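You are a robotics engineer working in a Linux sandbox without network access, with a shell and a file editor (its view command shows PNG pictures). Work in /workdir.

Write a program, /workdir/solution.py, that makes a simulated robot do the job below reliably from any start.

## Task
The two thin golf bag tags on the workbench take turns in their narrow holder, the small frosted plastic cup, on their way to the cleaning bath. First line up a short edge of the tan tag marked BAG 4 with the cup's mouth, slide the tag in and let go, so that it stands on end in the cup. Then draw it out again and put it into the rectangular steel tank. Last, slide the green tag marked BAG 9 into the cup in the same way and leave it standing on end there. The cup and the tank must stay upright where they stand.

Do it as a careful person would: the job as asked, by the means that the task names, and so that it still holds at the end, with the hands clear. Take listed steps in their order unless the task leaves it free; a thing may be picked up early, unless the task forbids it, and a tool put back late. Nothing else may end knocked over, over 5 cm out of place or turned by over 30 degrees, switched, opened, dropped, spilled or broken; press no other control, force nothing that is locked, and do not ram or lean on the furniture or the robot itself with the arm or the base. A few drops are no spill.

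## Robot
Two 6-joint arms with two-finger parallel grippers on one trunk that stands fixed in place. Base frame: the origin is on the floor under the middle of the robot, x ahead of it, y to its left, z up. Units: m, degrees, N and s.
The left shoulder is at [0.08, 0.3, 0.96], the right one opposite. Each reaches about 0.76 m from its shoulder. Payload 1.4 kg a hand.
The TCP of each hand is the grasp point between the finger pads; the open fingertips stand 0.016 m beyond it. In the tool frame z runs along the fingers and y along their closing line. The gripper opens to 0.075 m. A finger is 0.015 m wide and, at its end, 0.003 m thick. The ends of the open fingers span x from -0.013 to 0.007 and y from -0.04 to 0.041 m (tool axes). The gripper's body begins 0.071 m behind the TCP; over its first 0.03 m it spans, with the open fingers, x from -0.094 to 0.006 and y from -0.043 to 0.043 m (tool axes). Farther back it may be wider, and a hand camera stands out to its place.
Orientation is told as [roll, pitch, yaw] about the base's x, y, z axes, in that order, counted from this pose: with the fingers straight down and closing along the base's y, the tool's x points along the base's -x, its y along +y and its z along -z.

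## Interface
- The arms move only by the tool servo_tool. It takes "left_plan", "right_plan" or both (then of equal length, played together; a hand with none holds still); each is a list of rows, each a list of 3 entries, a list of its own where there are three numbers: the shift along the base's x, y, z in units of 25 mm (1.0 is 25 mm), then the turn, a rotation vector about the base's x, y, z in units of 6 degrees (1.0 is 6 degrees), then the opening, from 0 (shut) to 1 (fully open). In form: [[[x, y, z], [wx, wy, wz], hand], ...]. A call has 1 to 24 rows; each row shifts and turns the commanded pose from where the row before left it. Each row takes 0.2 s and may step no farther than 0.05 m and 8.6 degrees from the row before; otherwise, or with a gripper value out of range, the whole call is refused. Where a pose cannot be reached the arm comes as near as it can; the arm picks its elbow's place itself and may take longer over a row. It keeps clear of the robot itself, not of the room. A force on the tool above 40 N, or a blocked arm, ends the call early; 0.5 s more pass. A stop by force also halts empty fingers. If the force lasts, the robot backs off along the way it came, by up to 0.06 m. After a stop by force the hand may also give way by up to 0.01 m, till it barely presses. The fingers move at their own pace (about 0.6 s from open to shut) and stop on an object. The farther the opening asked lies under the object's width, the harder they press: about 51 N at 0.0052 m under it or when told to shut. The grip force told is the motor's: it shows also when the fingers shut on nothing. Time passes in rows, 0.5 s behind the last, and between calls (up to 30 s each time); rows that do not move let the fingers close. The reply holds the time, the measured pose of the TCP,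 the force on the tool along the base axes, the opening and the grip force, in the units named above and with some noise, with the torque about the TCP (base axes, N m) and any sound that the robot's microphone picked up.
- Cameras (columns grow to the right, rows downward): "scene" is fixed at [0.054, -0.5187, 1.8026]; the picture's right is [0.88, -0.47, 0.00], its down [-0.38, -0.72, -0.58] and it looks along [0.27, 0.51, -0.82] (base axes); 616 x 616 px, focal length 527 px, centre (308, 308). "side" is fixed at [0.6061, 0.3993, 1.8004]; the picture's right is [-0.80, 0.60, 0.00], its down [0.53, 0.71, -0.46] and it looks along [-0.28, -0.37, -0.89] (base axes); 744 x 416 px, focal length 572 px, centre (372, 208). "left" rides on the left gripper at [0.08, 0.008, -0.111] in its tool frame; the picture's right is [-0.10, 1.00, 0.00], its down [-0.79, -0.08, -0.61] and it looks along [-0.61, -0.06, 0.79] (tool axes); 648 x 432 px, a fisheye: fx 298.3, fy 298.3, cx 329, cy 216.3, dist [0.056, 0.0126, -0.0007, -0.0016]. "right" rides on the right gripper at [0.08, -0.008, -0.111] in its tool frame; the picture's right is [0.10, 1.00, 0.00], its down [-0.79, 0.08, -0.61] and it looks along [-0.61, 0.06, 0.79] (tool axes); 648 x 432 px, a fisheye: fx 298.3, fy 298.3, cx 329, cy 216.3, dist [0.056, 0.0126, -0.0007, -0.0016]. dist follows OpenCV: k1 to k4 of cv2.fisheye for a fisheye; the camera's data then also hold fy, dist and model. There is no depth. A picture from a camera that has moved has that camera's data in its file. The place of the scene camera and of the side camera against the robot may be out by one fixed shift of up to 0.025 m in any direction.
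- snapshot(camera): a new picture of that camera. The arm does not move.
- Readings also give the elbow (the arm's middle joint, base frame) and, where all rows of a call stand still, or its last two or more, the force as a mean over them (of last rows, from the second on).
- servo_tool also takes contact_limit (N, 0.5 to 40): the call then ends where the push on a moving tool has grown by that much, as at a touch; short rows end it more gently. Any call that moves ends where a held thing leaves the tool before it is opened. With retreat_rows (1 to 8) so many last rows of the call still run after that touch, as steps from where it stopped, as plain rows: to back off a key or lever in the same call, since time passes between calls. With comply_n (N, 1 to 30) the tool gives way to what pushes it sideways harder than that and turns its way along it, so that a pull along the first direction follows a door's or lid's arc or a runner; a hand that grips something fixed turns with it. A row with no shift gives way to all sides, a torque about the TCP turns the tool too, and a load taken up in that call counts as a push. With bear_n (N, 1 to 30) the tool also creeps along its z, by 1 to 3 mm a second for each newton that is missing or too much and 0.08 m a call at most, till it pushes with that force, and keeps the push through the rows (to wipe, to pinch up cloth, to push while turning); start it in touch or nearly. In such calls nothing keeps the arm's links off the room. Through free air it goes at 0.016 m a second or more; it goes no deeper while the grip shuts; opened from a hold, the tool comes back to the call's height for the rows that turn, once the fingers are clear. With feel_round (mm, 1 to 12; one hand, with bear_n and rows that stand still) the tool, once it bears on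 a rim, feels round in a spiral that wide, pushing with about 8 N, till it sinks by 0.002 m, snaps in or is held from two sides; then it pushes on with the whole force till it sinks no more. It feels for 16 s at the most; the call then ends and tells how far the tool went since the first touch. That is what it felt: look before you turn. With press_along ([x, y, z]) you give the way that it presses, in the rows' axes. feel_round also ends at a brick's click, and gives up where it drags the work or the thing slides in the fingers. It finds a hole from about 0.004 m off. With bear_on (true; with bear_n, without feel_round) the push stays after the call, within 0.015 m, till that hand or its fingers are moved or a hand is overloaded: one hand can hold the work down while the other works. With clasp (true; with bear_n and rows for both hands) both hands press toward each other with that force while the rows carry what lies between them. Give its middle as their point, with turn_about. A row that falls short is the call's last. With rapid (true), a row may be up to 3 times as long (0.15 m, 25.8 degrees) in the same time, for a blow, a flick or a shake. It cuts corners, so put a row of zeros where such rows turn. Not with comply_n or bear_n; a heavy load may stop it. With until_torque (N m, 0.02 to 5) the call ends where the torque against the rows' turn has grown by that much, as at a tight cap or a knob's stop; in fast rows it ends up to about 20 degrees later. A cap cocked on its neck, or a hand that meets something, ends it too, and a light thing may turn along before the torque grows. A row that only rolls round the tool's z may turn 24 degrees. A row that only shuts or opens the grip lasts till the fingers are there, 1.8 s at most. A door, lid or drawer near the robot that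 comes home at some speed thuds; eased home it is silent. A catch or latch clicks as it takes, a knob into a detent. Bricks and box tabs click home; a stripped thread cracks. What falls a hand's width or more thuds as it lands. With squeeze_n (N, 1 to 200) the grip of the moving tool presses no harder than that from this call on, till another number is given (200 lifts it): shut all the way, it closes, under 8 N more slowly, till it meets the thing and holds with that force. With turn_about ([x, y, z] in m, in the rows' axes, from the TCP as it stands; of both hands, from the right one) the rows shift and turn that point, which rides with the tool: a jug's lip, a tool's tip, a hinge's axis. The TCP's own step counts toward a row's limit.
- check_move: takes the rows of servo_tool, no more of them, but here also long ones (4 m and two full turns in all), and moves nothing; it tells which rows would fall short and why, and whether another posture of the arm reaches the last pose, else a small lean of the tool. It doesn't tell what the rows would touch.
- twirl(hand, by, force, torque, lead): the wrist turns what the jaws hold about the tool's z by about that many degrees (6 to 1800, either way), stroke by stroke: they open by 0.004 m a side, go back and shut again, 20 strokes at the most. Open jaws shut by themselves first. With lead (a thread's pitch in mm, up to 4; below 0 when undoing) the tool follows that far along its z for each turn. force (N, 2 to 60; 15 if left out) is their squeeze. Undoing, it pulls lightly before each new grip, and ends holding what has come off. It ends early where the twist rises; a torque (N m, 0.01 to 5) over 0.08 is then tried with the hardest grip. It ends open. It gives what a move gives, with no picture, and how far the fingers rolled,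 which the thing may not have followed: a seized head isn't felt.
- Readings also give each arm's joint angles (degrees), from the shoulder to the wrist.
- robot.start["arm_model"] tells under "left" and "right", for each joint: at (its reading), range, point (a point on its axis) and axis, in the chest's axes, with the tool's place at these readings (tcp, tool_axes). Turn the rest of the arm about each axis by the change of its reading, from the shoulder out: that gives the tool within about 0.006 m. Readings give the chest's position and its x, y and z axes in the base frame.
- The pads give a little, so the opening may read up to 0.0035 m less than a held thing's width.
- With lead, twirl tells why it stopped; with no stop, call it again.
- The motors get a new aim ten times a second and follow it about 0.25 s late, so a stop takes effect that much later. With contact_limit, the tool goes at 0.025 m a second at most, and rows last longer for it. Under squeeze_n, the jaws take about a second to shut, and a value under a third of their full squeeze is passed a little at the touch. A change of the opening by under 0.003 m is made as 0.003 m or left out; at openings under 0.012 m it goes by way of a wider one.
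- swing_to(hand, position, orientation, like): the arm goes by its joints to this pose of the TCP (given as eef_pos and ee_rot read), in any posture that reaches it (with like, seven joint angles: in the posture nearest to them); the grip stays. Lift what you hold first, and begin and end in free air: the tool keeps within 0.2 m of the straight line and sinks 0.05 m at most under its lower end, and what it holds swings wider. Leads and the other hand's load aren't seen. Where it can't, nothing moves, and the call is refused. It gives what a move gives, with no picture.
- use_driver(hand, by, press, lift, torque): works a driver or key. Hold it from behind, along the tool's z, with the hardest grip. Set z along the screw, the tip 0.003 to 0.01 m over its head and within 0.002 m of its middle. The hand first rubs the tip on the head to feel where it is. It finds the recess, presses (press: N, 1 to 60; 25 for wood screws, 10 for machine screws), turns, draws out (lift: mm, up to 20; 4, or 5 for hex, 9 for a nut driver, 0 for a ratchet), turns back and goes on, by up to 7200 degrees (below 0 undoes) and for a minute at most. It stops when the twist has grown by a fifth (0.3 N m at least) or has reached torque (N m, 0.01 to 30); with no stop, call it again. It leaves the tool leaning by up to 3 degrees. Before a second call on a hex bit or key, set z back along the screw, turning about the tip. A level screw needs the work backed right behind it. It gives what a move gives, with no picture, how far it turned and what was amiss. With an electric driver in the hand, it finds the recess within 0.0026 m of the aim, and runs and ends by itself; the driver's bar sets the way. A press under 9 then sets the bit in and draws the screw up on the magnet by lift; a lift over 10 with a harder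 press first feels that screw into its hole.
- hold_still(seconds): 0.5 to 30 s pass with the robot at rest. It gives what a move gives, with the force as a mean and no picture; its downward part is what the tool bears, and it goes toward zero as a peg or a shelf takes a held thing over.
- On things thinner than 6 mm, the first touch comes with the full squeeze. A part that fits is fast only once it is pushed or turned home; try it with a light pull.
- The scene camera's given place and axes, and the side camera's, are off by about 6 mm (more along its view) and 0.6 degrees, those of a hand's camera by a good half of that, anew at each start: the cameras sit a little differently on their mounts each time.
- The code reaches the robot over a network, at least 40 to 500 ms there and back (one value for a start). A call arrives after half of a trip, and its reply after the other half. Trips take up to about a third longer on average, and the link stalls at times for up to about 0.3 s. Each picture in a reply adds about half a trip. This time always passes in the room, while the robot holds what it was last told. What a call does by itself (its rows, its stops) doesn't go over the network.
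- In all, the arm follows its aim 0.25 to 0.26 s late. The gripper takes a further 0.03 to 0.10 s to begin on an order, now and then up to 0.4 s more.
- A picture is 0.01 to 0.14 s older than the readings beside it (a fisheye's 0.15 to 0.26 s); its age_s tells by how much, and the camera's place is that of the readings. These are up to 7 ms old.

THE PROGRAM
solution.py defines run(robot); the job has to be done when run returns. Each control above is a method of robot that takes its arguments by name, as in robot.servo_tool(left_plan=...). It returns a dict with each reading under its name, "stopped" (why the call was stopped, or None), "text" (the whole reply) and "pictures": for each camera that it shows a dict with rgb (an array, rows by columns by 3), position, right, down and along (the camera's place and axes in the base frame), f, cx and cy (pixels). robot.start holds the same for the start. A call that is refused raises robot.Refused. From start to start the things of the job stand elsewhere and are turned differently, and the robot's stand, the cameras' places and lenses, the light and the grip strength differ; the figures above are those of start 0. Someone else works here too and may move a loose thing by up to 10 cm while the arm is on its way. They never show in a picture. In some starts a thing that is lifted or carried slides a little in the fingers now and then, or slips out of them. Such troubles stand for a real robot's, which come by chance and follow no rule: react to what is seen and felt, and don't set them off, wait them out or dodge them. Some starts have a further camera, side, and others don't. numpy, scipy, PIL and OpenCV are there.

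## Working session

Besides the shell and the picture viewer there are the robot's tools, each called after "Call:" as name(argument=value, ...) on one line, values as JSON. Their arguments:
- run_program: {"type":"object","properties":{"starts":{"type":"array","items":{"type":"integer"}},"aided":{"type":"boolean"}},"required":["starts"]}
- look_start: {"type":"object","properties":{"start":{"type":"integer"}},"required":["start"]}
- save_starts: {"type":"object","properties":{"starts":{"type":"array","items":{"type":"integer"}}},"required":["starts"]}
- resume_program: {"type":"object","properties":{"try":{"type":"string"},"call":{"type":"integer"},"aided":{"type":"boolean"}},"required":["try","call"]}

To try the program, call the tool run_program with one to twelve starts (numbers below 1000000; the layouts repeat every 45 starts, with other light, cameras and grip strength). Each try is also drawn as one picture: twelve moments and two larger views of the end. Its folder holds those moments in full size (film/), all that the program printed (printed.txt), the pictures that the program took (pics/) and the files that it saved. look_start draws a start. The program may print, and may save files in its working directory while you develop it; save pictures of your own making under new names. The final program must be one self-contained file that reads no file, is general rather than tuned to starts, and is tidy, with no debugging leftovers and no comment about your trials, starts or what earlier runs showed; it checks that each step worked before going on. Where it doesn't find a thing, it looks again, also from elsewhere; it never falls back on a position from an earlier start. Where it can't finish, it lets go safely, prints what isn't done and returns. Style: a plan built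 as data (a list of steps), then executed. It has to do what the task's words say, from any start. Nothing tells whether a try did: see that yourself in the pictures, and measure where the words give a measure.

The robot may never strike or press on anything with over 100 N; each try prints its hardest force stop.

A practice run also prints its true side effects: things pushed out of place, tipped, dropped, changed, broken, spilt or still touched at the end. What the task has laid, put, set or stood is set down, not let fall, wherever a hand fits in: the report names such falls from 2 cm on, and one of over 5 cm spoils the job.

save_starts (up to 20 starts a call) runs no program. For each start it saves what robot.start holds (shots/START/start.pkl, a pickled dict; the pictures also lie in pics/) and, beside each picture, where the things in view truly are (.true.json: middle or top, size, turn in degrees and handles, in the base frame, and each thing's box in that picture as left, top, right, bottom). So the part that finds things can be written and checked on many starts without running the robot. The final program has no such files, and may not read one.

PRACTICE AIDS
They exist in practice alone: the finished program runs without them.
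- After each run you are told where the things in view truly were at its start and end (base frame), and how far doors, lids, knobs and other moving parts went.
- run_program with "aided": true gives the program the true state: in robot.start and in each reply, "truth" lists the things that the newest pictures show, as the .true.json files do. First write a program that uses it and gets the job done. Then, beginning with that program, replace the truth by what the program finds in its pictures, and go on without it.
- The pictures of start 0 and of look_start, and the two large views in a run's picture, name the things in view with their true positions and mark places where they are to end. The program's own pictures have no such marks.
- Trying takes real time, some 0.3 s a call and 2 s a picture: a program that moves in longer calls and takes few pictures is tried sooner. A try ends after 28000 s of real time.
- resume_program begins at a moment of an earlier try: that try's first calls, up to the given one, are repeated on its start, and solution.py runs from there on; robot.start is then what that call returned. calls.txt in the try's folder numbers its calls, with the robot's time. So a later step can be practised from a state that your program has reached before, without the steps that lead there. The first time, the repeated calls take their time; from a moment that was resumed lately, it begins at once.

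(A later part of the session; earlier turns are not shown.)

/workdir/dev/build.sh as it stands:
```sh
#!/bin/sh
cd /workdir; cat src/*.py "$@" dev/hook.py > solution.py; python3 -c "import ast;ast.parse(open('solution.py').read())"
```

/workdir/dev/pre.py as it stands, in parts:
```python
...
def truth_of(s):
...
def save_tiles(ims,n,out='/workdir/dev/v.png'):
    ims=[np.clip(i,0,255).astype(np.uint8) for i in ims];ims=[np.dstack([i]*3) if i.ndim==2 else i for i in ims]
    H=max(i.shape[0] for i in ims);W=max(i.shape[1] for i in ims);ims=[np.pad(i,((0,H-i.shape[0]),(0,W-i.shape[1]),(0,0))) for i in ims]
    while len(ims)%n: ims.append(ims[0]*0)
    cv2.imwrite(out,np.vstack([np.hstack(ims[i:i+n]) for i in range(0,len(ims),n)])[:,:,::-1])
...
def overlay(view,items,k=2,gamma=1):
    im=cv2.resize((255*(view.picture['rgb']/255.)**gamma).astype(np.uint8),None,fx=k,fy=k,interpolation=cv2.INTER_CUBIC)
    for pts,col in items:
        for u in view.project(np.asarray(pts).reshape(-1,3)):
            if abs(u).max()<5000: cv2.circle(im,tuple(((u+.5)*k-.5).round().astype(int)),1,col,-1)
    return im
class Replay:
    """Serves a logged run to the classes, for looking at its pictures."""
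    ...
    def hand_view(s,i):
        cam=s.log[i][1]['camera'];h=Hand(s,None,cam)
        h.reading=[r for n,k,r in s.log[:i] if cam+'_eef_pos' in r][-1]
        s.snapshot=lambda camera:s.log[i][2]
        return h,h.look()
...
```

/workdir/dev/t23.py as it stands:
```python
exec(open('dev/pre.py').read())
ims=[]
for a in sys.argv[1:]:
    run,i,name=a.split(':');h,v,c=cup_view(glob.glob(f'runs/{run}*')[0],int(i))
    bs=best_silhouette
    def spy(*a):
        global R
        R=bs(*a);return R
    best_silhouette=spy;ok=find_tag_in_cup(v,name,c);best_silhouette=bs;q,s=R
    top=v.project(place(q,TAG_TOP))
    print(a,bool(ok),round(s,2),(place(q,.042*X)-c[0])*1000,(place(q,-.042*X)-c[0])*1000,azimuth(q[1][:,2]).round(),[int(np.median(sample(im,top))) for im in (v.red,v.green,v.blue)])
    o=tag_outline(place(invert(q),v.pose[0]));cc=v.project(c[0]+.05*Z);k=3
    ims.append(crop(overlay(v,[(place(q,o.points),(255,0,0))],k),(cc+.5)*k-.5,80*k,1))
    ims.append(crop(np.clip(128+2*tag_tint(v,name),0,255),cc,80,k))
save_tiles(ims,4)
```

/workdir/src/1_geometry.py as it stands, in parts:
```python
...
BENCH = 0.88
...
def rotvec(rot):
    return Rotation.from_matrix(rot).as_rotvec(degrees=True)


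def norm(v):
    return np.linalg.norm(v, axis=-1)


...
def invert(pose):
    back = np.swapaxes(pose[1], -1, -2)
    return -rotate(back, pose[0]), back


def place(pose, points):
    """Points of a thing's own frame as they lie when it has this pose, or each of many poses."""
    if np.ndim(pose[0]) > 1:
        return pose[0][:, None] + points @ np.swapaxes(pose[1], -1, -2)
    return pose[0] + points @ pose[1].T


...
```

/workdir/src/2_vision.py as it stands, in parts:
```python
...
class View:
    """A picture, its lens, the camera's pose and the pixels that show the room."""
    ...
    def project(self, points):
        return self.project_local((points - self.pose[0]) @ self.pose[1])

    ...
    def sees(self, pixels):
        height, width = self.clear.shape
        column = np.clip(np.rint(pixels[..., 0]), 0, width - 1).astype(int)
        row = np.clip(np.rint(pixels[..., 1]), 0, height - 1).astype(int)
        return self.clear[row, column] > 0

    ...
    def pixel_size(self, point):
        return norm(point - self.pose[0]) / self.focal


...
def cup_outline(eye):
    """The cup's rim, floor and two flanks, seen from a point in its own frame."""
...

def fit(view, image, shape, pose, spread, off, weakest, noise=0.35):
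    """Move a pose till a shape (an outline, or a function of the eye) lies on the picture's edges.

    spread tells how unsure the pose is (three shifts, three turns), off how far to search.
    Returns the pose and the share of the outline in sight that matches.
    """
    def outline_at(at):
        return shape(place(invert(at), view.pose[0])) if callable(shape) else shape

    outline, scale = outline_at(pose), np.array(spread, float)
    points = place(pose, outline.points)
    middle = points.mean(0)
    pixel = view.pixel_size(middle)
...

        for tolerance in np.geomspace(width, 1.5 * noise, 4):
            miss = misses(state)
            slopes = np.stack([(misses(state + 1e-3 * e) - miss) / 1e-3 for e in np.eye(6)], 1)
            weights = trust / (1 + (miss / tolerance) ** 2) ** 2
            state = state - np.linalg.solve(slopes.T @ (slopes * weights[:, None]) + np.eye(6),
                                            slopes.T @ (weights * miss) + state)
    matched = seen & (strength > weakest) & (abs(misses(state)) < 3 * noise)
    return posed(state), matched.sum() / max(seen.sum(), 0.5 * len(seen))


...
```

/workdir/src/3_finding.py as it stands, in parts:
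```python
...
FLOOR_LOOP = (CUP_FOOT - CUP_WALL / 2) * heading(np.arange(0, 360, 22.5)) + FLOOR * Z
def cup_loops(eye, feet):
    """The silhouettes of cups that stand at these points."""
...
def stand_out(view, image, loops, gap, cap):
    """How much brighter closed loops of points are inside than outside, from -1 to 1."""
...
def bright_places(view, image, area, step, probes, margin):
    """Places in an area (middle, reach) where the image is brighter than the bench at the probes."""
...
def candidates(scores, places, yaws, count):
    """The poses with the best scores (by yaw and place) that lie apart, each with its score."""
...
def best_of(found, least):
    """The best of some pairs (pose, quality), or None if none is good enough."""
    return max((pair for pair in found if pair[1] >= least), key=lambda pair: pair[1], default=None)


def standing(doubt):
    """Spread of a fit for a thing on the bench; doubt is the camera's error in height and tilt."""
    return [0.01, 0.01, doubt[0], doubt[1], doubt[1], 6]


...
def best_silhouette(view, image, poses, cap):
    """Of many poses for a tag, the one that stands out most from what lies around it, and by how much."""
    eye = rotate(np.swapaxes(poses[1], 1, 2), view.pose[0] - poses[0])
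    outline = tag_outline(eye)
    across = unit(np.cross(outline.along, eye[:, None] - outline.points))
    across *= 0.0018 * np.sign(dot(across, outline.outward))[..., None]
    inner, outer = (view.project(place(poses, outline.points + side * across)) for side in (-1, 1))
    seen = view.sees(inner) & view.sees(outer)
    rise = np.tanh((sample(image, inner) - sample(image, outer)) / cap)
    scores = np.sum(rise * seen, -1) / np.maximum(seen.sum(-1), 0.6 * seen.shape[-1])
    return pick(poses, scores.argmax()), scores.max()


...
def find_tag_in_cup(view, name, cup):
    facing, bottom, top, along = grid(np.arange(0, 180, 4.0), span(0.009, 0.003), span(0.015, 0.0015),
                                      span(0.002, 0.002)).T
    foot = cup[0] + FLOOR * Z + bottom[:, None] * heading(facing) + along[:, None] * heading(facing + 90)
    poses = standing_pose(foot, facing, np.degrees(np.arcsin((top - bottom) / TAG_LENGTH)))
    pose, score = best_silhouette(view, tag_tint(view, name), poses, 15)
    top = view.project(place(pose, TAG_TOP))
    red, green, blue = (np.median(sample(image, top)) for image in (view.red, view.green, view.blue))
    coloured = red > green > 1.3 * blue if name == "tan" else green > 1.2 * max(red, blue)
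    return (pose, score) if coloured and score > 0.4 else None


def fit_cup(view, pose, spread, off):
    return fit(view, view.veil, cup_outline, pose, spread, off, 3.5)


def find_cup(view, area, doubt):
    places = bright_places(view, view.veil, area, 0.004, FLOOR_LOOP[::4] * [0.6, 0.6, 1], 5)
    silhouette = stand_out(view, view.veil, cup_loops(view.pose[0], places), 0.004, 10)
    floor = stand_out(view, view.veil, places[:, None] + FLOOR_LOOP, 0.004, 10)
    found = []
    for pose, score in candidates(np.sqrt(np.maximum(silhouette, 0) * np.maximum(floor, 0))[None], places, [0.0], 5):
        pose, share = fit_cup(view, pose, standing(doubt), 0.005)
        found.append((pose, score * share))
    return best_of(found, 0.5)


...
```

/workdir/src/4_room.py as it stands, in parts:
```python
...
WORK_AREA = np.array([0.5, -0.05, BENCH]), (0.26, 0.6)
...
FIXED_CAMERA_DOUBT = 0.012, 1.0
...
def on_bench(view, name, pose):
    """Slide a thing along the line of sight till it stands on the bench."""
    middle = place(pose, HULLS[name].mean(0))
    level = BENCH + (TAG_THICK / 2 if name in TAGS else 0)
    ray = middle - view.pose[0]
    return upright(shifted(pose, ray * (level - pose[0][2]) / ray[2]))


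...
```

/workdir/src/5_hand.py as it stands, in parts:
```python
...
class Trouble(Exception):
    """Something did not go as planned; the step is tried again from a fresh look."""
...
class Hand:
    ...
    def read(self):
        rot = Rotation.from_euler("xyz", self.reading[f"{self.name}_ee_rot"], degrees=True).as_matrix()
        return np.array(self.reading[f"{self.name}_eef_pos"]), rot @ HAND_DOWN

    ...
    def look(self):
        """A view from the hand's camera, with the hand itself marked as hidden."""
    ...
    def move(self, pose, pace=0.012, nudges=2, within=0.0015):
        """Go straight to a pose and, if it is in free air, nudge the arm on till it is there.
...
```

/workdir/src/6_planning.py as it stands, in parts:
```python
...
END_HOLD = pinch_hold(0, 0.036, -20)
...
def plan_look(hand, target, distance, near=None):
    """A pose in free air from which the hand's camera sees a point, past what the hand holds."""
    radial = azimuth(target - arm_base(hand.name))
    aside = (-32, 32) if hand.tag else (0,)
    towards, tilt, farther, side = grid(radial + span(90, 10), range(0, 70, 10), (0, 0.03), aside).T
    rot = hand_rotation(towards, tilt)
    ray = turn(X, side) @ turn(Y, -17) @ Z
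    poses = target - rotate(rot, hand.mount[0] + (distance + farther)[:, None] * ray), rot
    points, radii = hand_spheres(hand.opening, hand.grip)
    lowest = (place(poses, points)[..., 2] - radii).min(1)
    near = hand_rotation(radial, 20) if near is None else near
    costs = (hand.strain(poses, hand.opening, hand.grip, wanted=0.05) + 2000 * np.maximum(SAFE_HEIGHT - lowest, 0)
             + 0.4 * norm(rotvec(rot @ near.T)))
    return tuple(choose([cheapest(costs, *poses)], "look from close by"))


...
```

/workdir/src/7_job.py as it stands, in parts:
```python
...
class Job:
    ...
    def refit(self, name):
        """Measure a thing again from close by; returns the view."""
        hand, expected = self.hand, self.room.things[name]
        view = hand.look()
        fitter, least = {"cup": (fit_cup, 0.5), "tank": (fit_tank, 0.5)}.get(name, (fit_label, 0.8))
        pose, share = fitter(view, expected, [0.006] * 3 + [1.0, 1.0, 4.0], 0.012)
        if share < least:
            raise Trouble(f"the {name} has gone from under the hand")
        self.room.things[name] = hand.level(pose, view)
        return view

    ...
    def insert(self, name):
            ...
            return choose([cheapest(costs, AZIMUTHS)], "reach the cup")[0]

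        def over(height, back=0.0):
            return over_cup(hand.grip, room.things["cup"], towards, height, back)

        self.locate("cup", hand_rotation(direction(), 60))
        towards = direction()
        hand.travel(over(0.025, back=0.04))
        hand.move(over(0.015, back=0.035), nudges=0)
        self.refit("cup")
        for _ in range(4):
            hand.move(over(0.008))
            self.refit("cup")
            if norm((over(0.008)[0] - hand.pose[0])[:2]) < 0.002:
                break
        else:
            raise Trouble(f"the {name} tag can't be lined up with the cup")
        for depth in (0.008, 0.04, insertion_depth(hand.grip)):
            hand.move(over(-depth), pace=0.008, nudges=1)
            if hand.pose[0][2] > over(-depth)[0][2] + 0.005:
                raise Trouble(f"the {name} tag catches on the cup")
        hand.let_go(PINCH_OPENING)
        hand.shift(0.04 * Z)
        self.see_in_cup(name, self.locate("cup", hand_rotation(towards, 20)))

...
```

View /workdir/dev/v.png

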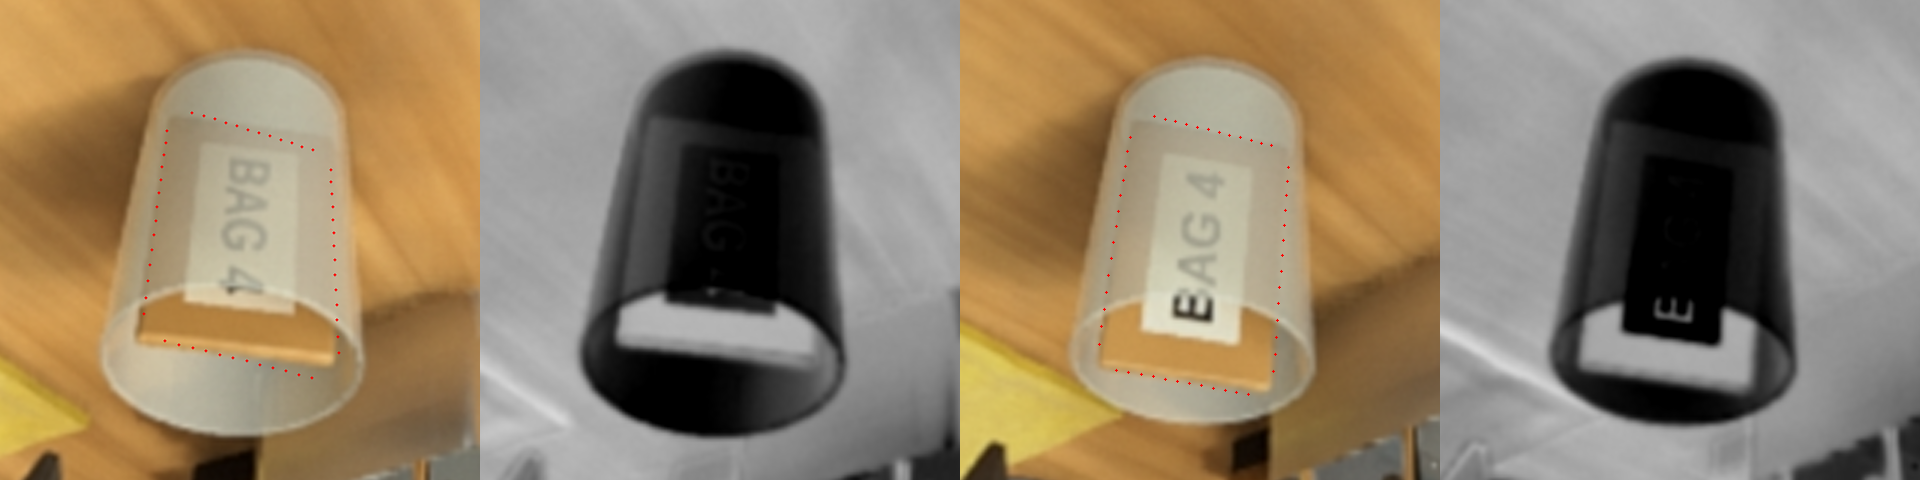

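```bash
cd /workdir; python3 - <<'EOF'
def sub(f,a,b):
    s=open(f).read();assert a in s,(f,a);open(f,'w').write(s.replace(a,b))
f='src/3_finding.py'
sub(f,'across *= 0.0018 *','across *= 0.0012 *')
sub(f,'poses, 15)','poses, 50)')
sub(f,'score > 0.4 else','score > 0.12 else')
EOF
python3 dev/t23.py 007:39:tan 006:55:tan 006:60:tan 006:64:tan 007:19:tan 007:19:green 007:39:green 006:60:green 2>&1 | tail -12
```

```text
007:39:tan True 0.22 [-1.079 -1.042 87.879] [2.158 2.084 4.   ] 44.0 [209, 164, 98]
006:55:tan True 0.3 [12.305  8.808 87.138] [1.71  3.174 4.   ] 28.0 [205, 161, 99]
006:60:tan True 0.38 [12.508  5.458 86.364] [-1.484 -3.286  4.   ] 32.0 [214, 175, 107]
Traceback (most recent call last):
  File "/workdir/dev/t23.py", line 9, in <module>
    best_silhouette=spy;ok=find_tag_in_cup(v,name,c);best_silhouette=bs;q,s=R
                           ~~~~~~~~~~~~~~~^^^^^^^^^^
  File "/workdir/src/3_finding.py", line 135, in find_tag_in_cup
    foot = cup[0] + FLOOR * Z + bottom[:, None] * heading(facing) + along[:, None] * heading(facing + 90)
           ~~~^^^
TypeError: 'NoneType' object is not subscriptable
```

View /workdir/dev/v.png

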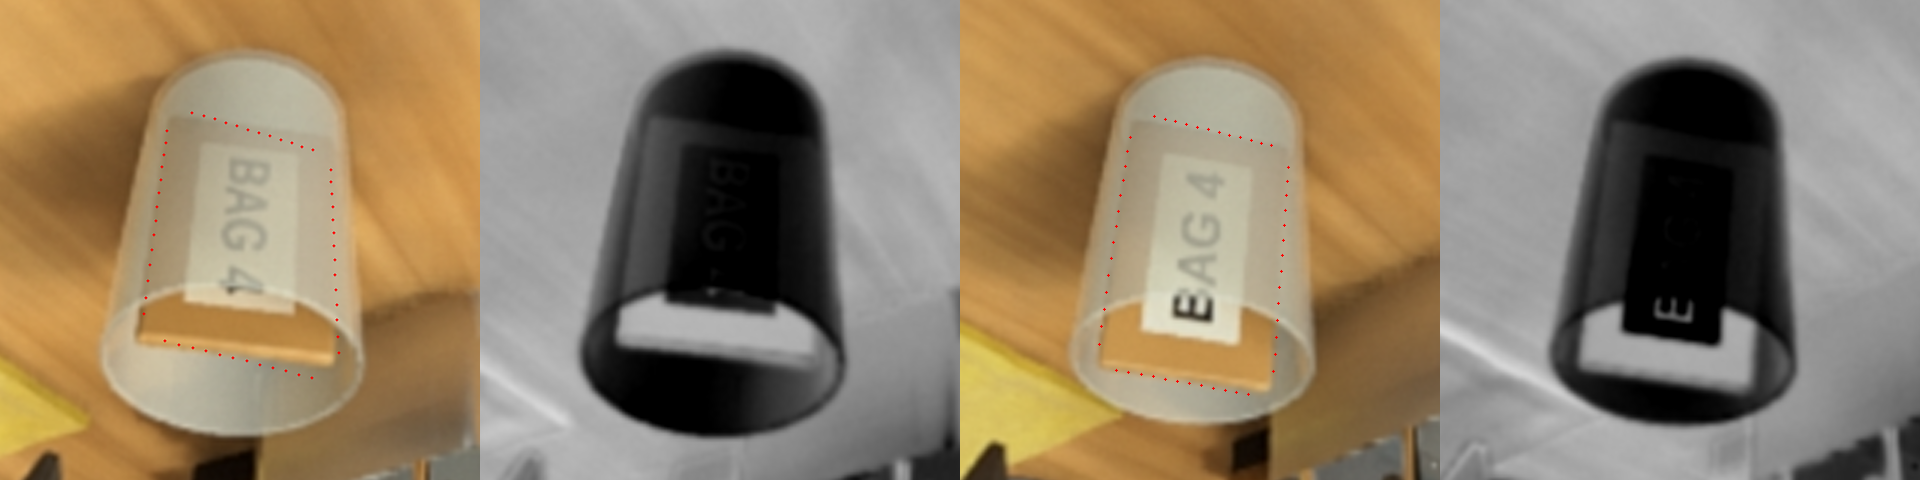

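```bash
cd /workdir; cat > dev/t22.py <<'EOF'
exec(open('dev/pre.py').read())
def cands(view,area,doubt):
    places = bright_places(view, view.veil, area, 0.004, FLOOR_LOOP[::4] * [0.6, 0.6, 1], 5)
    silhouette = stand_out(view, view.veil, cup_loops(view.pose[0], places), 0.004, 10)
    floor = stand_out(view, view.veil, places[:, None] + FLOOR_LOOP, 0.004, 10)
    for pose, score in candidates(np.sqrt(np.maximum(silhouette, 0) * np.maximum(floor, 0))[None], places, [0.0], 5):
        pose, share = fit_cup(view, pose, standing(doubt), 0.005);yield pose,score,share
if sys.argv[1]=='h':
  for run,ii in (('006_start1',(22,55,60,62,64)),('007_start1',(19,39))):
    for i in ii:
        h,v=Replay('runs/'+run).hand_view(i)
        print(run,i,[(round(float(a),2),round(float(b),2),int(norm(p[0]-[.446,.065,.88])*1000)) for p,a,b in cands(v,(np.array([.443,.061,BENCH]),(.14,.14)),(.015,4))])
else:
  A=[];B=[]
  for s in range(int(sys.argv[1]),int(sys.argv[2])):
    st,T=truth_of(s)
    for cam in ('scene','side'):
        v=View(st['pictures'][cam])
        for p,a,b in cands(v,WORK_AREA,FIXED_CAMERA_DOUBT):
            d=norm(on_bench(v,'cup',p)[0]-T['cup'][0])
            if d<.06 and not any(x[2]==(s,cam) for x in A): A.append((round(float(a),2),round(float(b),2),(s,cam)))
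            elif d>.1: B.append((round(float(a),2),round(float(b),2),(s,cam)))
  print('true low score',sorted(A)[:5],'low share',sorted(A,key=lambda x:x[1])[:8]);print('false hi score',sorted(B)[-6:],'hi share',sorted(B,key=lambda x:x[1])[-8:])
EOF
export OMP_NUM_THREADS=1; python3 dev/t22.py h; (python3 dev/t22.py 0 30 > dev/o1.txt &  python3 dev/t22.py 30 60 > dev/o2.txt; wait); cat dev/o1.txt dev/o2.txt
```

```text
006_start1 22 [(0.64, 0.33, 139), (0.57, 0.37, 62), (0.55, 0.25, 83), (0.53, 0.46, 169), (0.46, 0.36, 154)]
006_start1 55 [(0.82, 0.87, 11), (0.66, 0.35, 175), (0.53, 0.3, 55)]
006_start1 60 [(0.87, 0.93, 6), (0.44, 0.22, 112), (0.43, 0.22, 148), (0.4, 0.29, 196)]
006_start1 62 [(0.62, 0.84, 7), (0.55, 0.34, 120), (0.42, 0.33, 80), (0.42, 0.35, 179)]
006_start1 64 [(0.62, 0.81, 6), (0.59, 0.37, 127), (0.52, 0.28, 93), (0.49, 0.43, 77), (0.49, 0.45, 153)]
007_start1 19 [(0.81, 0.93, 7), (0.62, 0.25, 150), (0.53, 0.25, 49), (0.52, 0.91, 2), (0.5, 0.29, 152)]
007_start1 39 [(0.85, 0.89, 7), (0.57, 0.29, 67), (0.51, 0.3, 134), (0.47, 0.32, 45), (0.44, 0.23, 152)]
true low score [(0.74, 0.91, (19, 'scene')), (0.75, 0.93, (25, 'scene')), (0.75, 0.95, (8, 'side')), (0.79, 0.94, (29, 'scene')), (0.83, 0.97, (7, 'scene'))] low share [(0.87, 0.65, (7, 'side')), (0.91, 0.66, (22, 'side')), (0.91, 0.67, (28, 'side')), (0.94, 0.69, (4, 'side')), (0.89, 0.72, (17, 'side')), (0.91, 0.75, (11, 'side')), (0.87, 0.75, (21, 'scene')), (0.87, 0.76, (0, 'scene'))]
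false hi score [(0.75, 0.42, (12, 'side')), (0.76, 0.29, (6, 'scene')), (0.76, 0.5, (17, 'side')), (0.78, 0.41, (29, 'side')), (0.8, 0.44, (6, 'side')), (0.85, 0.39, (29, 'scene'))] hi share [(0.62, 0.58, (14, 'side')), (0.62, 0.59, (6, 'side')), (0.62, 0.61, (3, 'side')), (0.61, 0.61, (24, 'scene')), (0.6, 0.66, (2, 'side')), (0.68, 0.66, (16, 'side')), (0.6, 0.67, (26, 'side')), (0.69, 0.72, (15, 'side'))]
true low score [(0.72, 0.93, (44, 'side')), (0.73, 0.83, (58, 'side')), (0.74, 0.84, (53, 'side')), (0.75, 0.86, (36, 'scene')), (0.77, 0.85, (33, 'scene'))] low share [(0.86, 0.69, (39, 'side')), (0.88, 0.72, (41, 'side')), (0.89, 0.73, (38, 'side')), (0.93, 0.78, (52, 'side')), (0.86, 0.8, (34, 'side')), (0.92, 0.8, (37, 'side')), (0.9, 0.83, (32, 'side')), (0.87, 0.83, (55, 'side'))]
false hi score [(0.75, 0.34, (51, 'side')), (0.75, 0.47, (49, 'scene')), (0.76, 0.28, (36, 'scene')), (0.76, 0.43, (48, 'scene')), (0.83, 0.39, (49, 'side')), (0.83, 0.43, (37, 'side'))] hi share [(0.67, 0.59, (55, 'scene')), (0.64, 0.6, (47, 'scene')), (0.54, 0.6, (48, 'scene')), (0.62, 0.61, (36, 'scene')), (0.59, 0.62, (46, 'side')), (0.65, 0.63, (35, 'side')), (0.62, 0.64, (59, 'side')), (0.62, 0.66, (47, 'side'))]
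```

```bash
cd /workdir; cat > dev/ed.py <<'EOF'
def sub(f,a,b):
    import glob
    f=glob.glob(f'/workdir/src/{f}_*.py')[0] if isinstance(f,int) else f
    s=open(f).read();assert s.count(a)==1,(f,a,s.count(a));open(f,'w').write(s.replace(a,b))
def between(f,a,b,new):
    import glob
    f=glob.glob(f'/workdir/src/{f}_*.py')[0]
    s=open(f).read();i=s.index(a);j=s.index(b,i) if b else len(s);open(f,'w').write(s[:i]+new+s[j:])
EOF
python3 - <<'EOF'
exec(open('dev/ed.py').read())
sub(3,'''        found.append((pose, score * share))
    return best_of(found, 0.5)''','''        close_up = view.pixel_size(pose[0]) < 0.0014
        found.append((pose, share * (0.85 if close_up else score)))
    return best_of(found, 0.52)''')
sub(6,'range(0, 70, 10), (0, 0.03), aside).T','range(0, 70, 10), (0, 0.03, 0.06), aside).T')
sub(6,'+ 0.4 * norm(rotvec(rot @ near.T)))','+ 0.4 * norm(rotvec(rot @ near.T)) + 100 * farther)')
EOF
dev/build.sh; time python3 dev/t23.py 006:64:tan 007:19:tan 007:19:green 007:39:green 006:60:green
```

```text
006:64:tan True 0.44 [12.508  5.458 86.364] [-1.484 -3.286  4.   ] 32.0 [168, 128, 70]
007:19:tan False 0.01 [-7.547 11.371 86.364] [ 3.494 -0.891  4.   ] 132.0 [200, 183, 150]
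007:19:green False 0.12 [-13.311  -7.199  87.785] [-8.457 -3.672  4.   ] 36.0 [205, 193, 162]
007:39:green False 0.12 [ -9.401 -11.859  84.498] [7.863 4.813 4.   ] 44.0 [208, 183, 143]
006:60:green False 0.14 [ -3.4   -13.217  87.665] [-2.616 -5.758  4.   ] 84.0 [164, 144, 111]
real	0m8.740s
user	0m8.043s
sys	0m0.899s
```

Call:
run_program(starts=[1], aided=true)

```text
start 1: the program ran to its end; ended at 47 s after 27 calls; force stops 0; side effects: bag tag is still touched; picture: runs/008_start1/film.png
truly, at the start (base frame, m): bag tag middle [0.371, -0.074, 0.882], turned 119.0 degrees; dosing cup top [0.449, 0.067, 0.884], turned -62.0 degrees; ultrasonic pot top [0.456, 0.245, 0.884], turned -84.0 degrees; bag tag middle [0.475, -0.103, 0.882], turned -48.0 degrees; screw of the shaft vise middle [0.29, -0.57, 0.961], turned to 0.0 degrees (shut 0.0, open 2880.0); lift-out tank of the ultrasonic bath middle [0.456, 0.245, 0.93], turned -84.0 degrees; jaw of the shaft vise middle [0.419, -0.57, 0.944], slid to 0.0 (shut 0.0, open 0.048); wooden shoe brush middle [0.57, 0.3, 0.899], turned -90.0 degrees; clear dosing cup middle [0.449, 0.067, 0.925], turned -62.0 degrees; red ball marker middle [0.476, -0.3, 0.882], turned 90.0 degrees; trolley battery middle [0.57, 0.505, 0.955], turned -90.0 degrees; blow button of the air compressor middle [0.615, -0.365, 0.932], slid to -0.0 (shut 0.0, open 0.003)
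truly, at the end (base frame, m): bag tag middle [0.447, 0.065, 1.02], turned 65.0 degrees; dosing cup top [0.449, 0.067, 0.884], turned -62.0 degrees; ultrasonic pot top [0.456, 0.245, 0.884], turned -84.0 degrees; bag tag middle [0.475, -0.103, 0.882], turned -48.0 degrees; clear dosing cup middle [0.449, 0.067, 0.925], turned -62.0 degrees; lift-out tank of the ultrasonic bath middle [0.456, 0.245, 0.93], turned -84.0 degrees; polishing cloth middle [0.702, 0.068, 0.883], its own corners [[0.603, 0.171, 0.884], [0.597, -0.026, 0.883], [0.796, -0.032, 0.883], [0.802, 0.165, 0.884]], 100% lying open; wooden shoe brush middle [0.57, 0.3, 0.899], turned -90.0 degrees; open tin of white shoe polish middle [0.75, 0.21, 0.89], turned -90.0 degrees; red ball marker middle [0.476, -0.3, 0.882], turned 90.0 degrees; trolley battery middle [0.57, 0.505, 0.955], turned -90.0 degrees; open tin of brown shoe polish middle [0.75, 0.305, 0.89], turned -90.0 degrees; orange golf tee middle [0.798, -0.015, 1.313], turned 90.0 degrees; trolley battery middle [0.57, 0.675, 0.955], turned -90.0 degrees
truly, parts that move: screw of the shaft vise turns from 0 (shut) to 2880 (open) degrees: 0 at the start, 0 to 0 on the way, 0 at the end; jaw of the shaft vise slides from 0 (shut) to 48 (open) mm: 0 at the start, 0 to 0 on the way, 0 at the end; blow button of the air compressor slides from 0 (shut) to 3 (open) mm: -0 at the start, -0 to -0 on the way, -0 at the end
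0. ]
[5]   choose pinch the tan tag 54 ['right', 0.064]
[6]   travel r [351.1 -39.2 947.8] az 117 tilt -20 slack 3 miss [-0.2 -1.2  1.2]
[7]    fit_label 1.00
[7]   level [369.6 -78.2 886.1] yaw 118 skew [-0.4 -0.5 -0. ]
[8]   move r [350.  -40.9 918.8] miss [-0.8 -0.2 -0.3] [-0.  0.  0.] F [-0.1, 0.3, 1.2]
[9]    fit_label 1.00
[9]   level [369.5 -77.3 886.2] yaw 118 skew [-0.6 -0.7 -0. ]
[10]   move r [349.9 -40.  907.9] miss [-0.2  1.  -0.4] [ 0.3 -0.1 -0. ] F [0.8, 0.5, 1.9]
[11]    fit_label 1.00
[11]   level [369.6 -77.2 885.9] yaw 118 skew [-0.5 -0.8 -0. ]
[12]   move r [350.  -39.9 898.1] miss [-0.5 -0.5  1.8] [ 0.2 -0.1 -0.1] F [-0.2, 0.6, 3.4]
[13]   opening 0 0.0487
[15]    fit_label 1.00
[15]   grip [35.3 -0.3 27.9] [-0.6 -0.3 -0.7] w 0.0489
stand the tan tag in the cup
[15]   choose reach the cup 42 [np.float64(45.0)]
[15]   choose look from close by 73 []
[16]   travel r [ 278.    56.9 1054. ] az 73 tilt 20 slack 6 miss [ 2.5 -0.3 -6.4]
[18]   survey {'green': (473, -105), 'cup': (446, 59), 'tank': (453, 236)}
[19]    fit_label 1.00
[19]   grip [35.3 -0.3 28. ] [-0.5 -0.6 -0.7] w 0.0489
[19]   find cup 0.77
[19]   level [442.   56.7 890. ] yaw 4 skew [-0.2 -2.  -0. ]
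[19]   choose reach the cup 42 [np.float64(50.0)]
[20]   travel r [ 407.4   15.6 1089.9] az 49 tilt 69 slack 69 miss [-1.6 -0.5  4.2]
[21]   move r [ 410.6   19.4 1079.9] miss [-0.5 -0.3 -2.6] [-0.7  0.6 -0.1] F [-0.3, 0.1, 2.2]
[22]    fit_label 1.00
[22]   grip [35.2 -0.3 28.1] [-0.5  0.4 -0.7] w 0.0489
[22]    fit_cup 0.62
[22]   level [449.1  62.8 882.2] yaw 4 skew [-0.9 -1.6  0. ]
[24]   move r [ 439.6   51.6 1064.8] miss [-0.7 -0.4 -1.2] [-0.2  0.1 -0.1] F [-1.2, -1.9, -1.3]
[25]    fit_label 1.00
[25]   grip [35.2 -0.3 28. ] [-0.4  0.4 -0.7] w 0.0489
[25]    fit_cup 0.59
[25]   level [448.8  64.8 882.8] yaw 4 skew [-0.9 -2.1  0. ]
[26]   move r [ 439.4   53.7 1065.4] miss [ 0.4 -0.1 -0.9] [-0.4  0.2  0.1] F [-1.7, -1.6, -0.8]
[27]    fit_label 1.00
[27]   grip [35.2 -0.3 28. ] [-0.5  0.5 -0.7] w 0.0489
[27]    fit_cup 0.49
Traceback (most recent call last):
  File "solution.py", line 1379, in run
    try: _run(L)
         ~~~~^^^
  File "solution.py", line 1333, in run
    action(job, name)
    ~~~~~~^^^^^^^^^^^
  File "solution.py", line 1260, in insert
    self.refit("cup")
    ~~~~~~~~~~^^^^^^^
  File "solution.py", line 1175, in refit
    raise Trouble(f"the {name} has gone from under the hand")
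<run_path>.Trouble: the cup has gone from under the hand

calls 27 cpu 18
```

```bash
cd /workdir; cat > dev/t28.py <<'EOF'
exec(open('dev/pre.py').read())
rp=Replay('runs/008_start1');ims=[]
for i,c,sk in ((22,[449.1,62.8,882.2],[-.9,-1.6,0]),(25,[448.8,64.8,882.8],[-.9,-2.1,0]),(27,[448.8,64.8,882.8],[-.9,-2.1,0])):
    h,v=rp.hand_view(i);h.skew=Rotation.from_rotvec(sk,degrees=True).as_matrix();h.tag='tan';h.grip=invert(END_HOLD);v=h.look()
    p,s=fit_cup(v,(np.array(c)/1000,np.eye(3)),[.006]*3+[1,1,4],.012)
    o=cup_outline(place(invert(p),v.pose[0]));P=place(p,o.points);seen=v.sees(v.project(P));print(s,seen.sum(),len(seen),p[0]*1000)
    k=4;im=overlay(v,[(P[seen],(255,0,0)),(P[~seen],(0,0,255))],k);ims.append(im[:100*k,240*k:400*k]);ims.append(cv2.resize(np.clip((v.veil+40)*2,0,255),None,fx=k,fy=k)[:100*k,240*k:400*k])
save_tiles(ims[::2]+ims[1::2],3)
EOF
python3 dev/t28.py
```

```text
0.6229508196721312 39 122 [449.132  62.332 882.224]
0.5901639344262295 38 122 [448.562  64.404 882.675]
0.4918032786885246 34 122 [447.739  63.623 882.353]
```

View /workdir/dev/v.png

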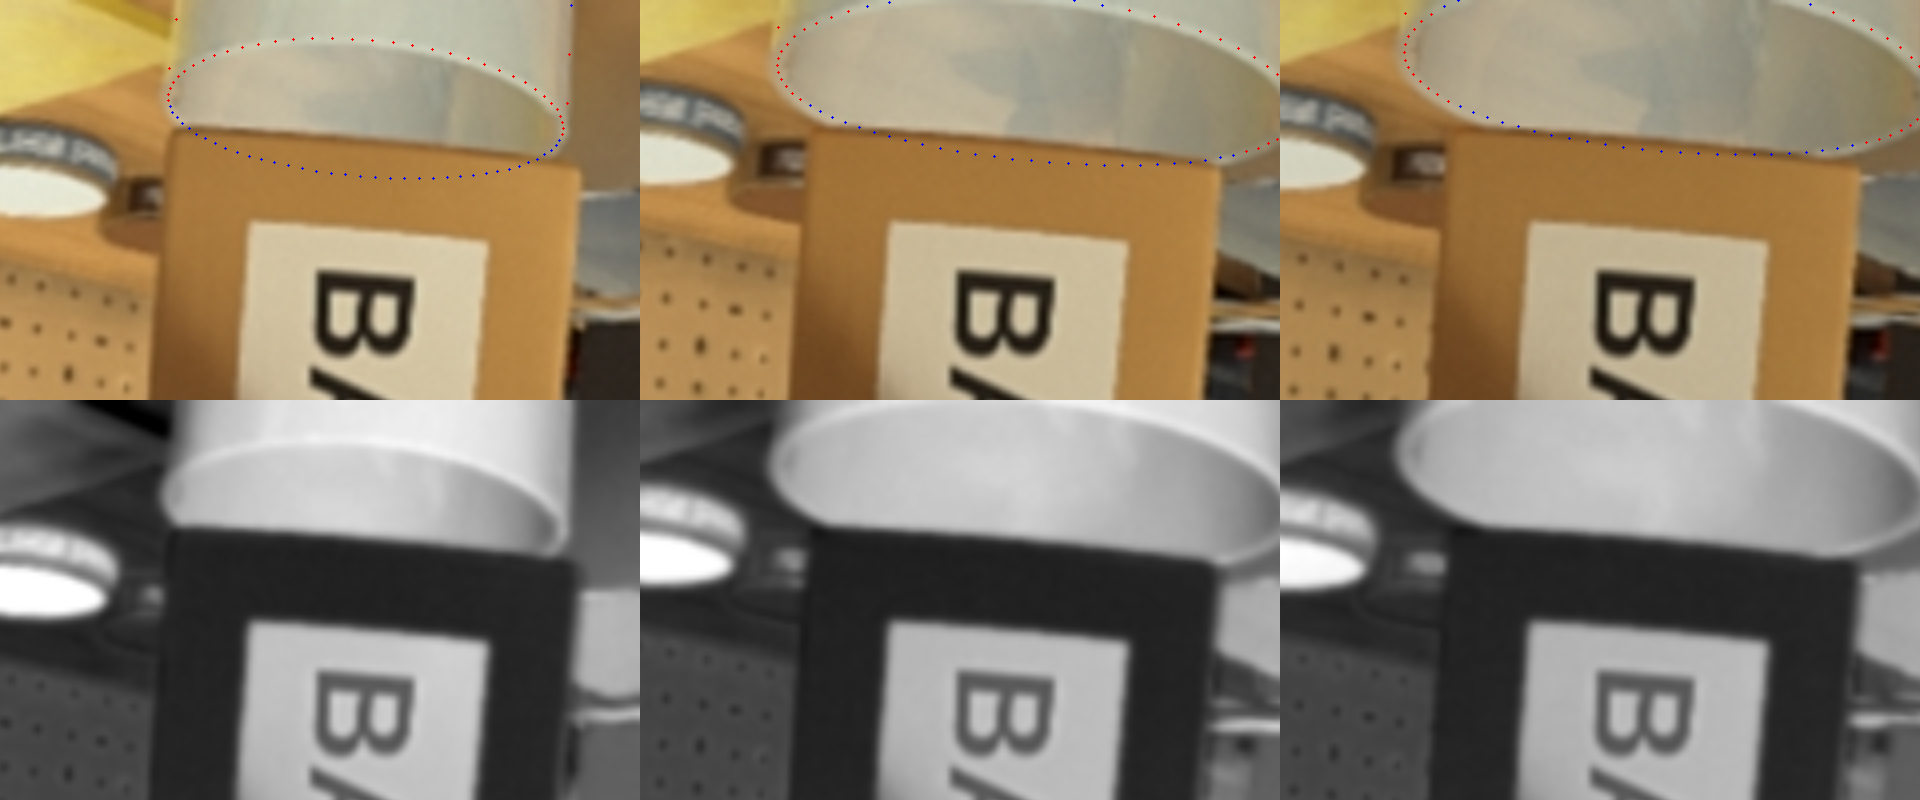

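```bash
cd /workdir; python3 - <<'EOF'
exec(open('dev/ed.py').read())
sub(2,'weakest, noise=0.35):','weakest, noise=0.35, in_sight=0.5):')
sub(2,'''    Returns the pose and the share of the outline in sight that matches.''','''    Returns the pose and the share that matches of the outline in sight, of which in_sight is expected.''')
sub(2,'max(seen.sum(), 0.5 * len(seen))','max(seen.sum(), in_sight * len(seen))')
sub(3,'''def fit_cup(view, pose, spread, off):
    return fit(view, view.veil, cup_outline, pose, spread, off, 3.5)''','''def fit_cup(view, pose, spread, off):
    in_sight = 0.28 if view.pixel_size(pose[0]) < 0.0008 else 0.5  # from close by, a held tag hides much of it
    return fit(view, view.veil, cup_outline, pose, spread, off, 3.5, in_sight=in_sight)''')
sub(7,'"cup": (fit_cup, 0.5)','"cup": (fit_cup, 0.6)')
between(7,'        hand.move(over(0.015, back=0.035)','        for depth in (0.008, 0.04','''        hand.move(over(0.014, back=0.035), nudges=0)
        self.refit("cup")
        for _ in range(4):
            hand.move(over(0.007, back=0.01), nudges=1)
            self.refit("cup")
            if norm(over(0.007, back=0.01)[0] - hand.pose[0]) < 0.004:
                break
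        else:
            raise Trouble(f"the {name} tag can't be lined up with the cup")
        hand.move(over(0.006))
''')
EOF
dev/build.sh
```

```text
(no output)
```

Call:
run_program(starts=[1], aided=true)

```text
start 1: the program ran to its end; ended at 132 s after 83 calls; force stops 0; side effects: none; picture: runs/009_start1/film.png
truly, at the start (base frame, m): bag tag middle [0.371, -0.074, 0.882], turned 119.0 degrees; dosing cup top [0.449, 0.067, 0.884], turned -62.0 degrees; ultrasonic pot top [0.456, 0.245, 0.884], turned -84.0 degrees; bag tag middle [0.475, -0.103, 0.882], turned -48.0 degrees; screw of the shaft vise middle [0.29, -0.57, 0.961], turned to 0.0 degrees (shut 0.0, open 2880.0); lift-out tank of the ultrasonic bath middle [0.456, 0.245, 0.93], turned -84.0 degrees; jaw of the shaft vise middle [0.419, -0.57, 0.944], slid to 0.0 (shut 0.0, open 0.048); wooden shoe brush middle [0.57, 0.3, 0.899], turned -90.0 degrees; clear dosing cup middle [0.449, 0.067, 0.925], turned -62.0 degrees; red ball marker middle [0.476, -0.3, 0.882], turned 90.0 degrees; trolley battery middle [0.57, 0.505, 0.955], turned -90.0 degrees; blow button of the air compressor middle [0.615, -0.365, 0.932], slid to -0.0 (shut 0.0, open 0.003)
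truly, at the end (base frame, m): bag tag middle [0.447, 0.223, 0.926], turned -158.0 degrees; dosing cup top [0.448, 0.067, 0.884], turned -62.0 degrees; ultrasonic pot top [0.456, 0.245, 0.884], turned -84.0 degrees; bag tag middle [0.422, -0.187, 0.882], turned -51.0 degrees; clear dosing cup middle [0.448, 0.067, 0.925], turned -62.0 degrees; screw of the shaft vise middle [0.29, -0.57, 0.961], turned to 0.0 degrees (shut 0.0, open 2880.0); red ball marker middle [0.476, -0.3, 0.882], turned 90.0 degrees; polishing cloth middle [0.702, 0.068, 0.883], its own corners [[0.603, 0.171, 0.884], [0.597, -0.026, 0.883], [0.796, -0.032, 0.883], [0.802, 0.165, 0.884]], 100% lying open; jaw of the shaft vise middle [0.419, -0.57, 0.944], slid to 0.0 (shut 0.0, open 0.048); blow button of the air compressor middle [0.615, -0.365, 0.932], slid to -0.0 (shut 0.0, open 0.003); lift-out tank of the ultrasonic bath middle [0.456, 0.245, 0.93], turned -84.0 degrees; wooden shoe brush middle [0.57, 0.3, 0.899], turned -90.0 degrees; open tin of white shoe polish middle [0.75, 0.21, 0.89], turned -90.0 degrees
truly, parts that move: screw of the shaft vise turns from 0 (shut) to 2880 (open) degrees: 0 at the start, 0 to 0 on the way, 0 at the end; jaw of the shaft vise slides from 0 (shut) to 48 (open) mm: 0 at the start, 0 to 0 on the way, 0 at the end; blow button of the air compressor slides from 0 (shut) to 3 (open) mm: -0 at the start, -0 to -0 on the way, -0 at the end; power switch of the battery charger turns from -7 (shut) to 7 (open) degrees: -7 at the start, -7 to -7 on the way, -7 at the end
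ove l [ 443.2   67.4 1082.2] miss [-0.3 -0.  -0.2] [-0.1  0.2 -0.2] F [-3.0, 1.3, -2.2]
[58]   grip [15.2  0.5 36. ] [ 70.  -31.6  59. ] w 0.0041
put the tan tag into the tank
[58]   choose look from close by 82 []
[59]   travel l [ 418.1  403.1 1056.1] az -8 tilt 20 slack 10 miss [ 0.5 -0.3  3.8]
[61]   survey {'green': (472, -100), 'cup': (444, 66), 'tank': (457, 240)}
[62]   grip [15.2  0.5 36. ] [ 70.  -31.6  59. ] w 0.0041
[62]   find tank 0.97
[62]   level [457.8 244.6 880.3] yaw 97 skew [ 0.4  1.7 -0. ]
[62]   choose reach into the tank 42 []
[63]   travel l [ 443.   227.3 1075.2] az -68 tilt 30 slack 4 miss [-1.1  2.4  1.6]
[64]   grip [15.2  0.5 36. ] [ 70.  -31.6  59. ] w 0.0041
[66]   move l [443.  227.3 985.2] miss [-0.4  1.  -1.3] [0.1 0.2 0.1] F [0.5, -0.8, 0.2]
[67]   grip [15.2  0.5 36. ] [ 70.  -31.6  59. ] w 0.0041
[68]   move l [443.  227.3 963.2] miss [0.1 0.5 4.4] [-0.  -0.7  0.1] F [1.5, 1.0, 2.5]
[69]   opening 0.03 0.03
[71]   choose look from close by 0 []
[72]   travel l [ 421.7  246.5 1050.8] az -8 tilt 20 slack 17 miss [ 0.4  1.3 -2.3]
[74]   survey {'green': (473, -96), 'cup': (445, 70), 'tank': (453, 243)}
[75]   find tank 0.91
[75]   level [456.7 243.1 880.8] yaw 97 skew [ 1.4  1.4 -0. ]
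pick up the green tag
[75]   choose pinch the green tag 44 ['left', 0.062]
[75]   choose look from close by 10 []
[76]   travel l [ 401.7  -29.7 1035.9] az -44 tilt 30 slack 28 miss [-2.3  1.1  2.5]
[78]   survey {'green': (476, -96), 'cup': (449, 71), 'tank': (455, 246)}
[79]   find green 1.0
[79]   level [ 473.1 -105.1  889.2] yaw 132 skew [ 2.3 -0.1  0. ]
[79]   choose pinch the green tag 49 ['left', 0.062]
[80]   travel l [458.  -88.  953.9] az -48 tilt 30 slack 17 miss [-3.3  0.4  3.2]
[81]    fit_label 1.00
[81]   level [ 475.  -105.   889.6] yaw -48 skew [ 2.3 -0.2  0. ]
[82]   move l [459.9 -87.9 922.4] miss [-0.7 -1.  -0.3] [-0.2  0.2 -0.1] F [7.2, -8.3, 2.4]
[83]    fit_label 0.00
Traceback (most recent call last):
  File "solution.py", line 1381, in run
    try: _run(L)
         ~~~~^^^
  File "solution.py", line 1335, in run
    action(job, name)
    ~~~~~~^^^^^^^^^^^
  File "solution.py", line 1192, in pick_up
    if self.pinch(name) is END_HOLD:
       ~~~~~~~~~~^^^^^^
  File "solution.py", line 1210, in pinch
    self.refit(name)
    ~~~~~~~~~~^^^^^^
  File "solution.py", line 1176, in refit
    raise Trouble(f"the {name} has gone from under the hand")
<run_path>.Trouble: the green has gone from under the hand

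calls 83 cpu 33
```

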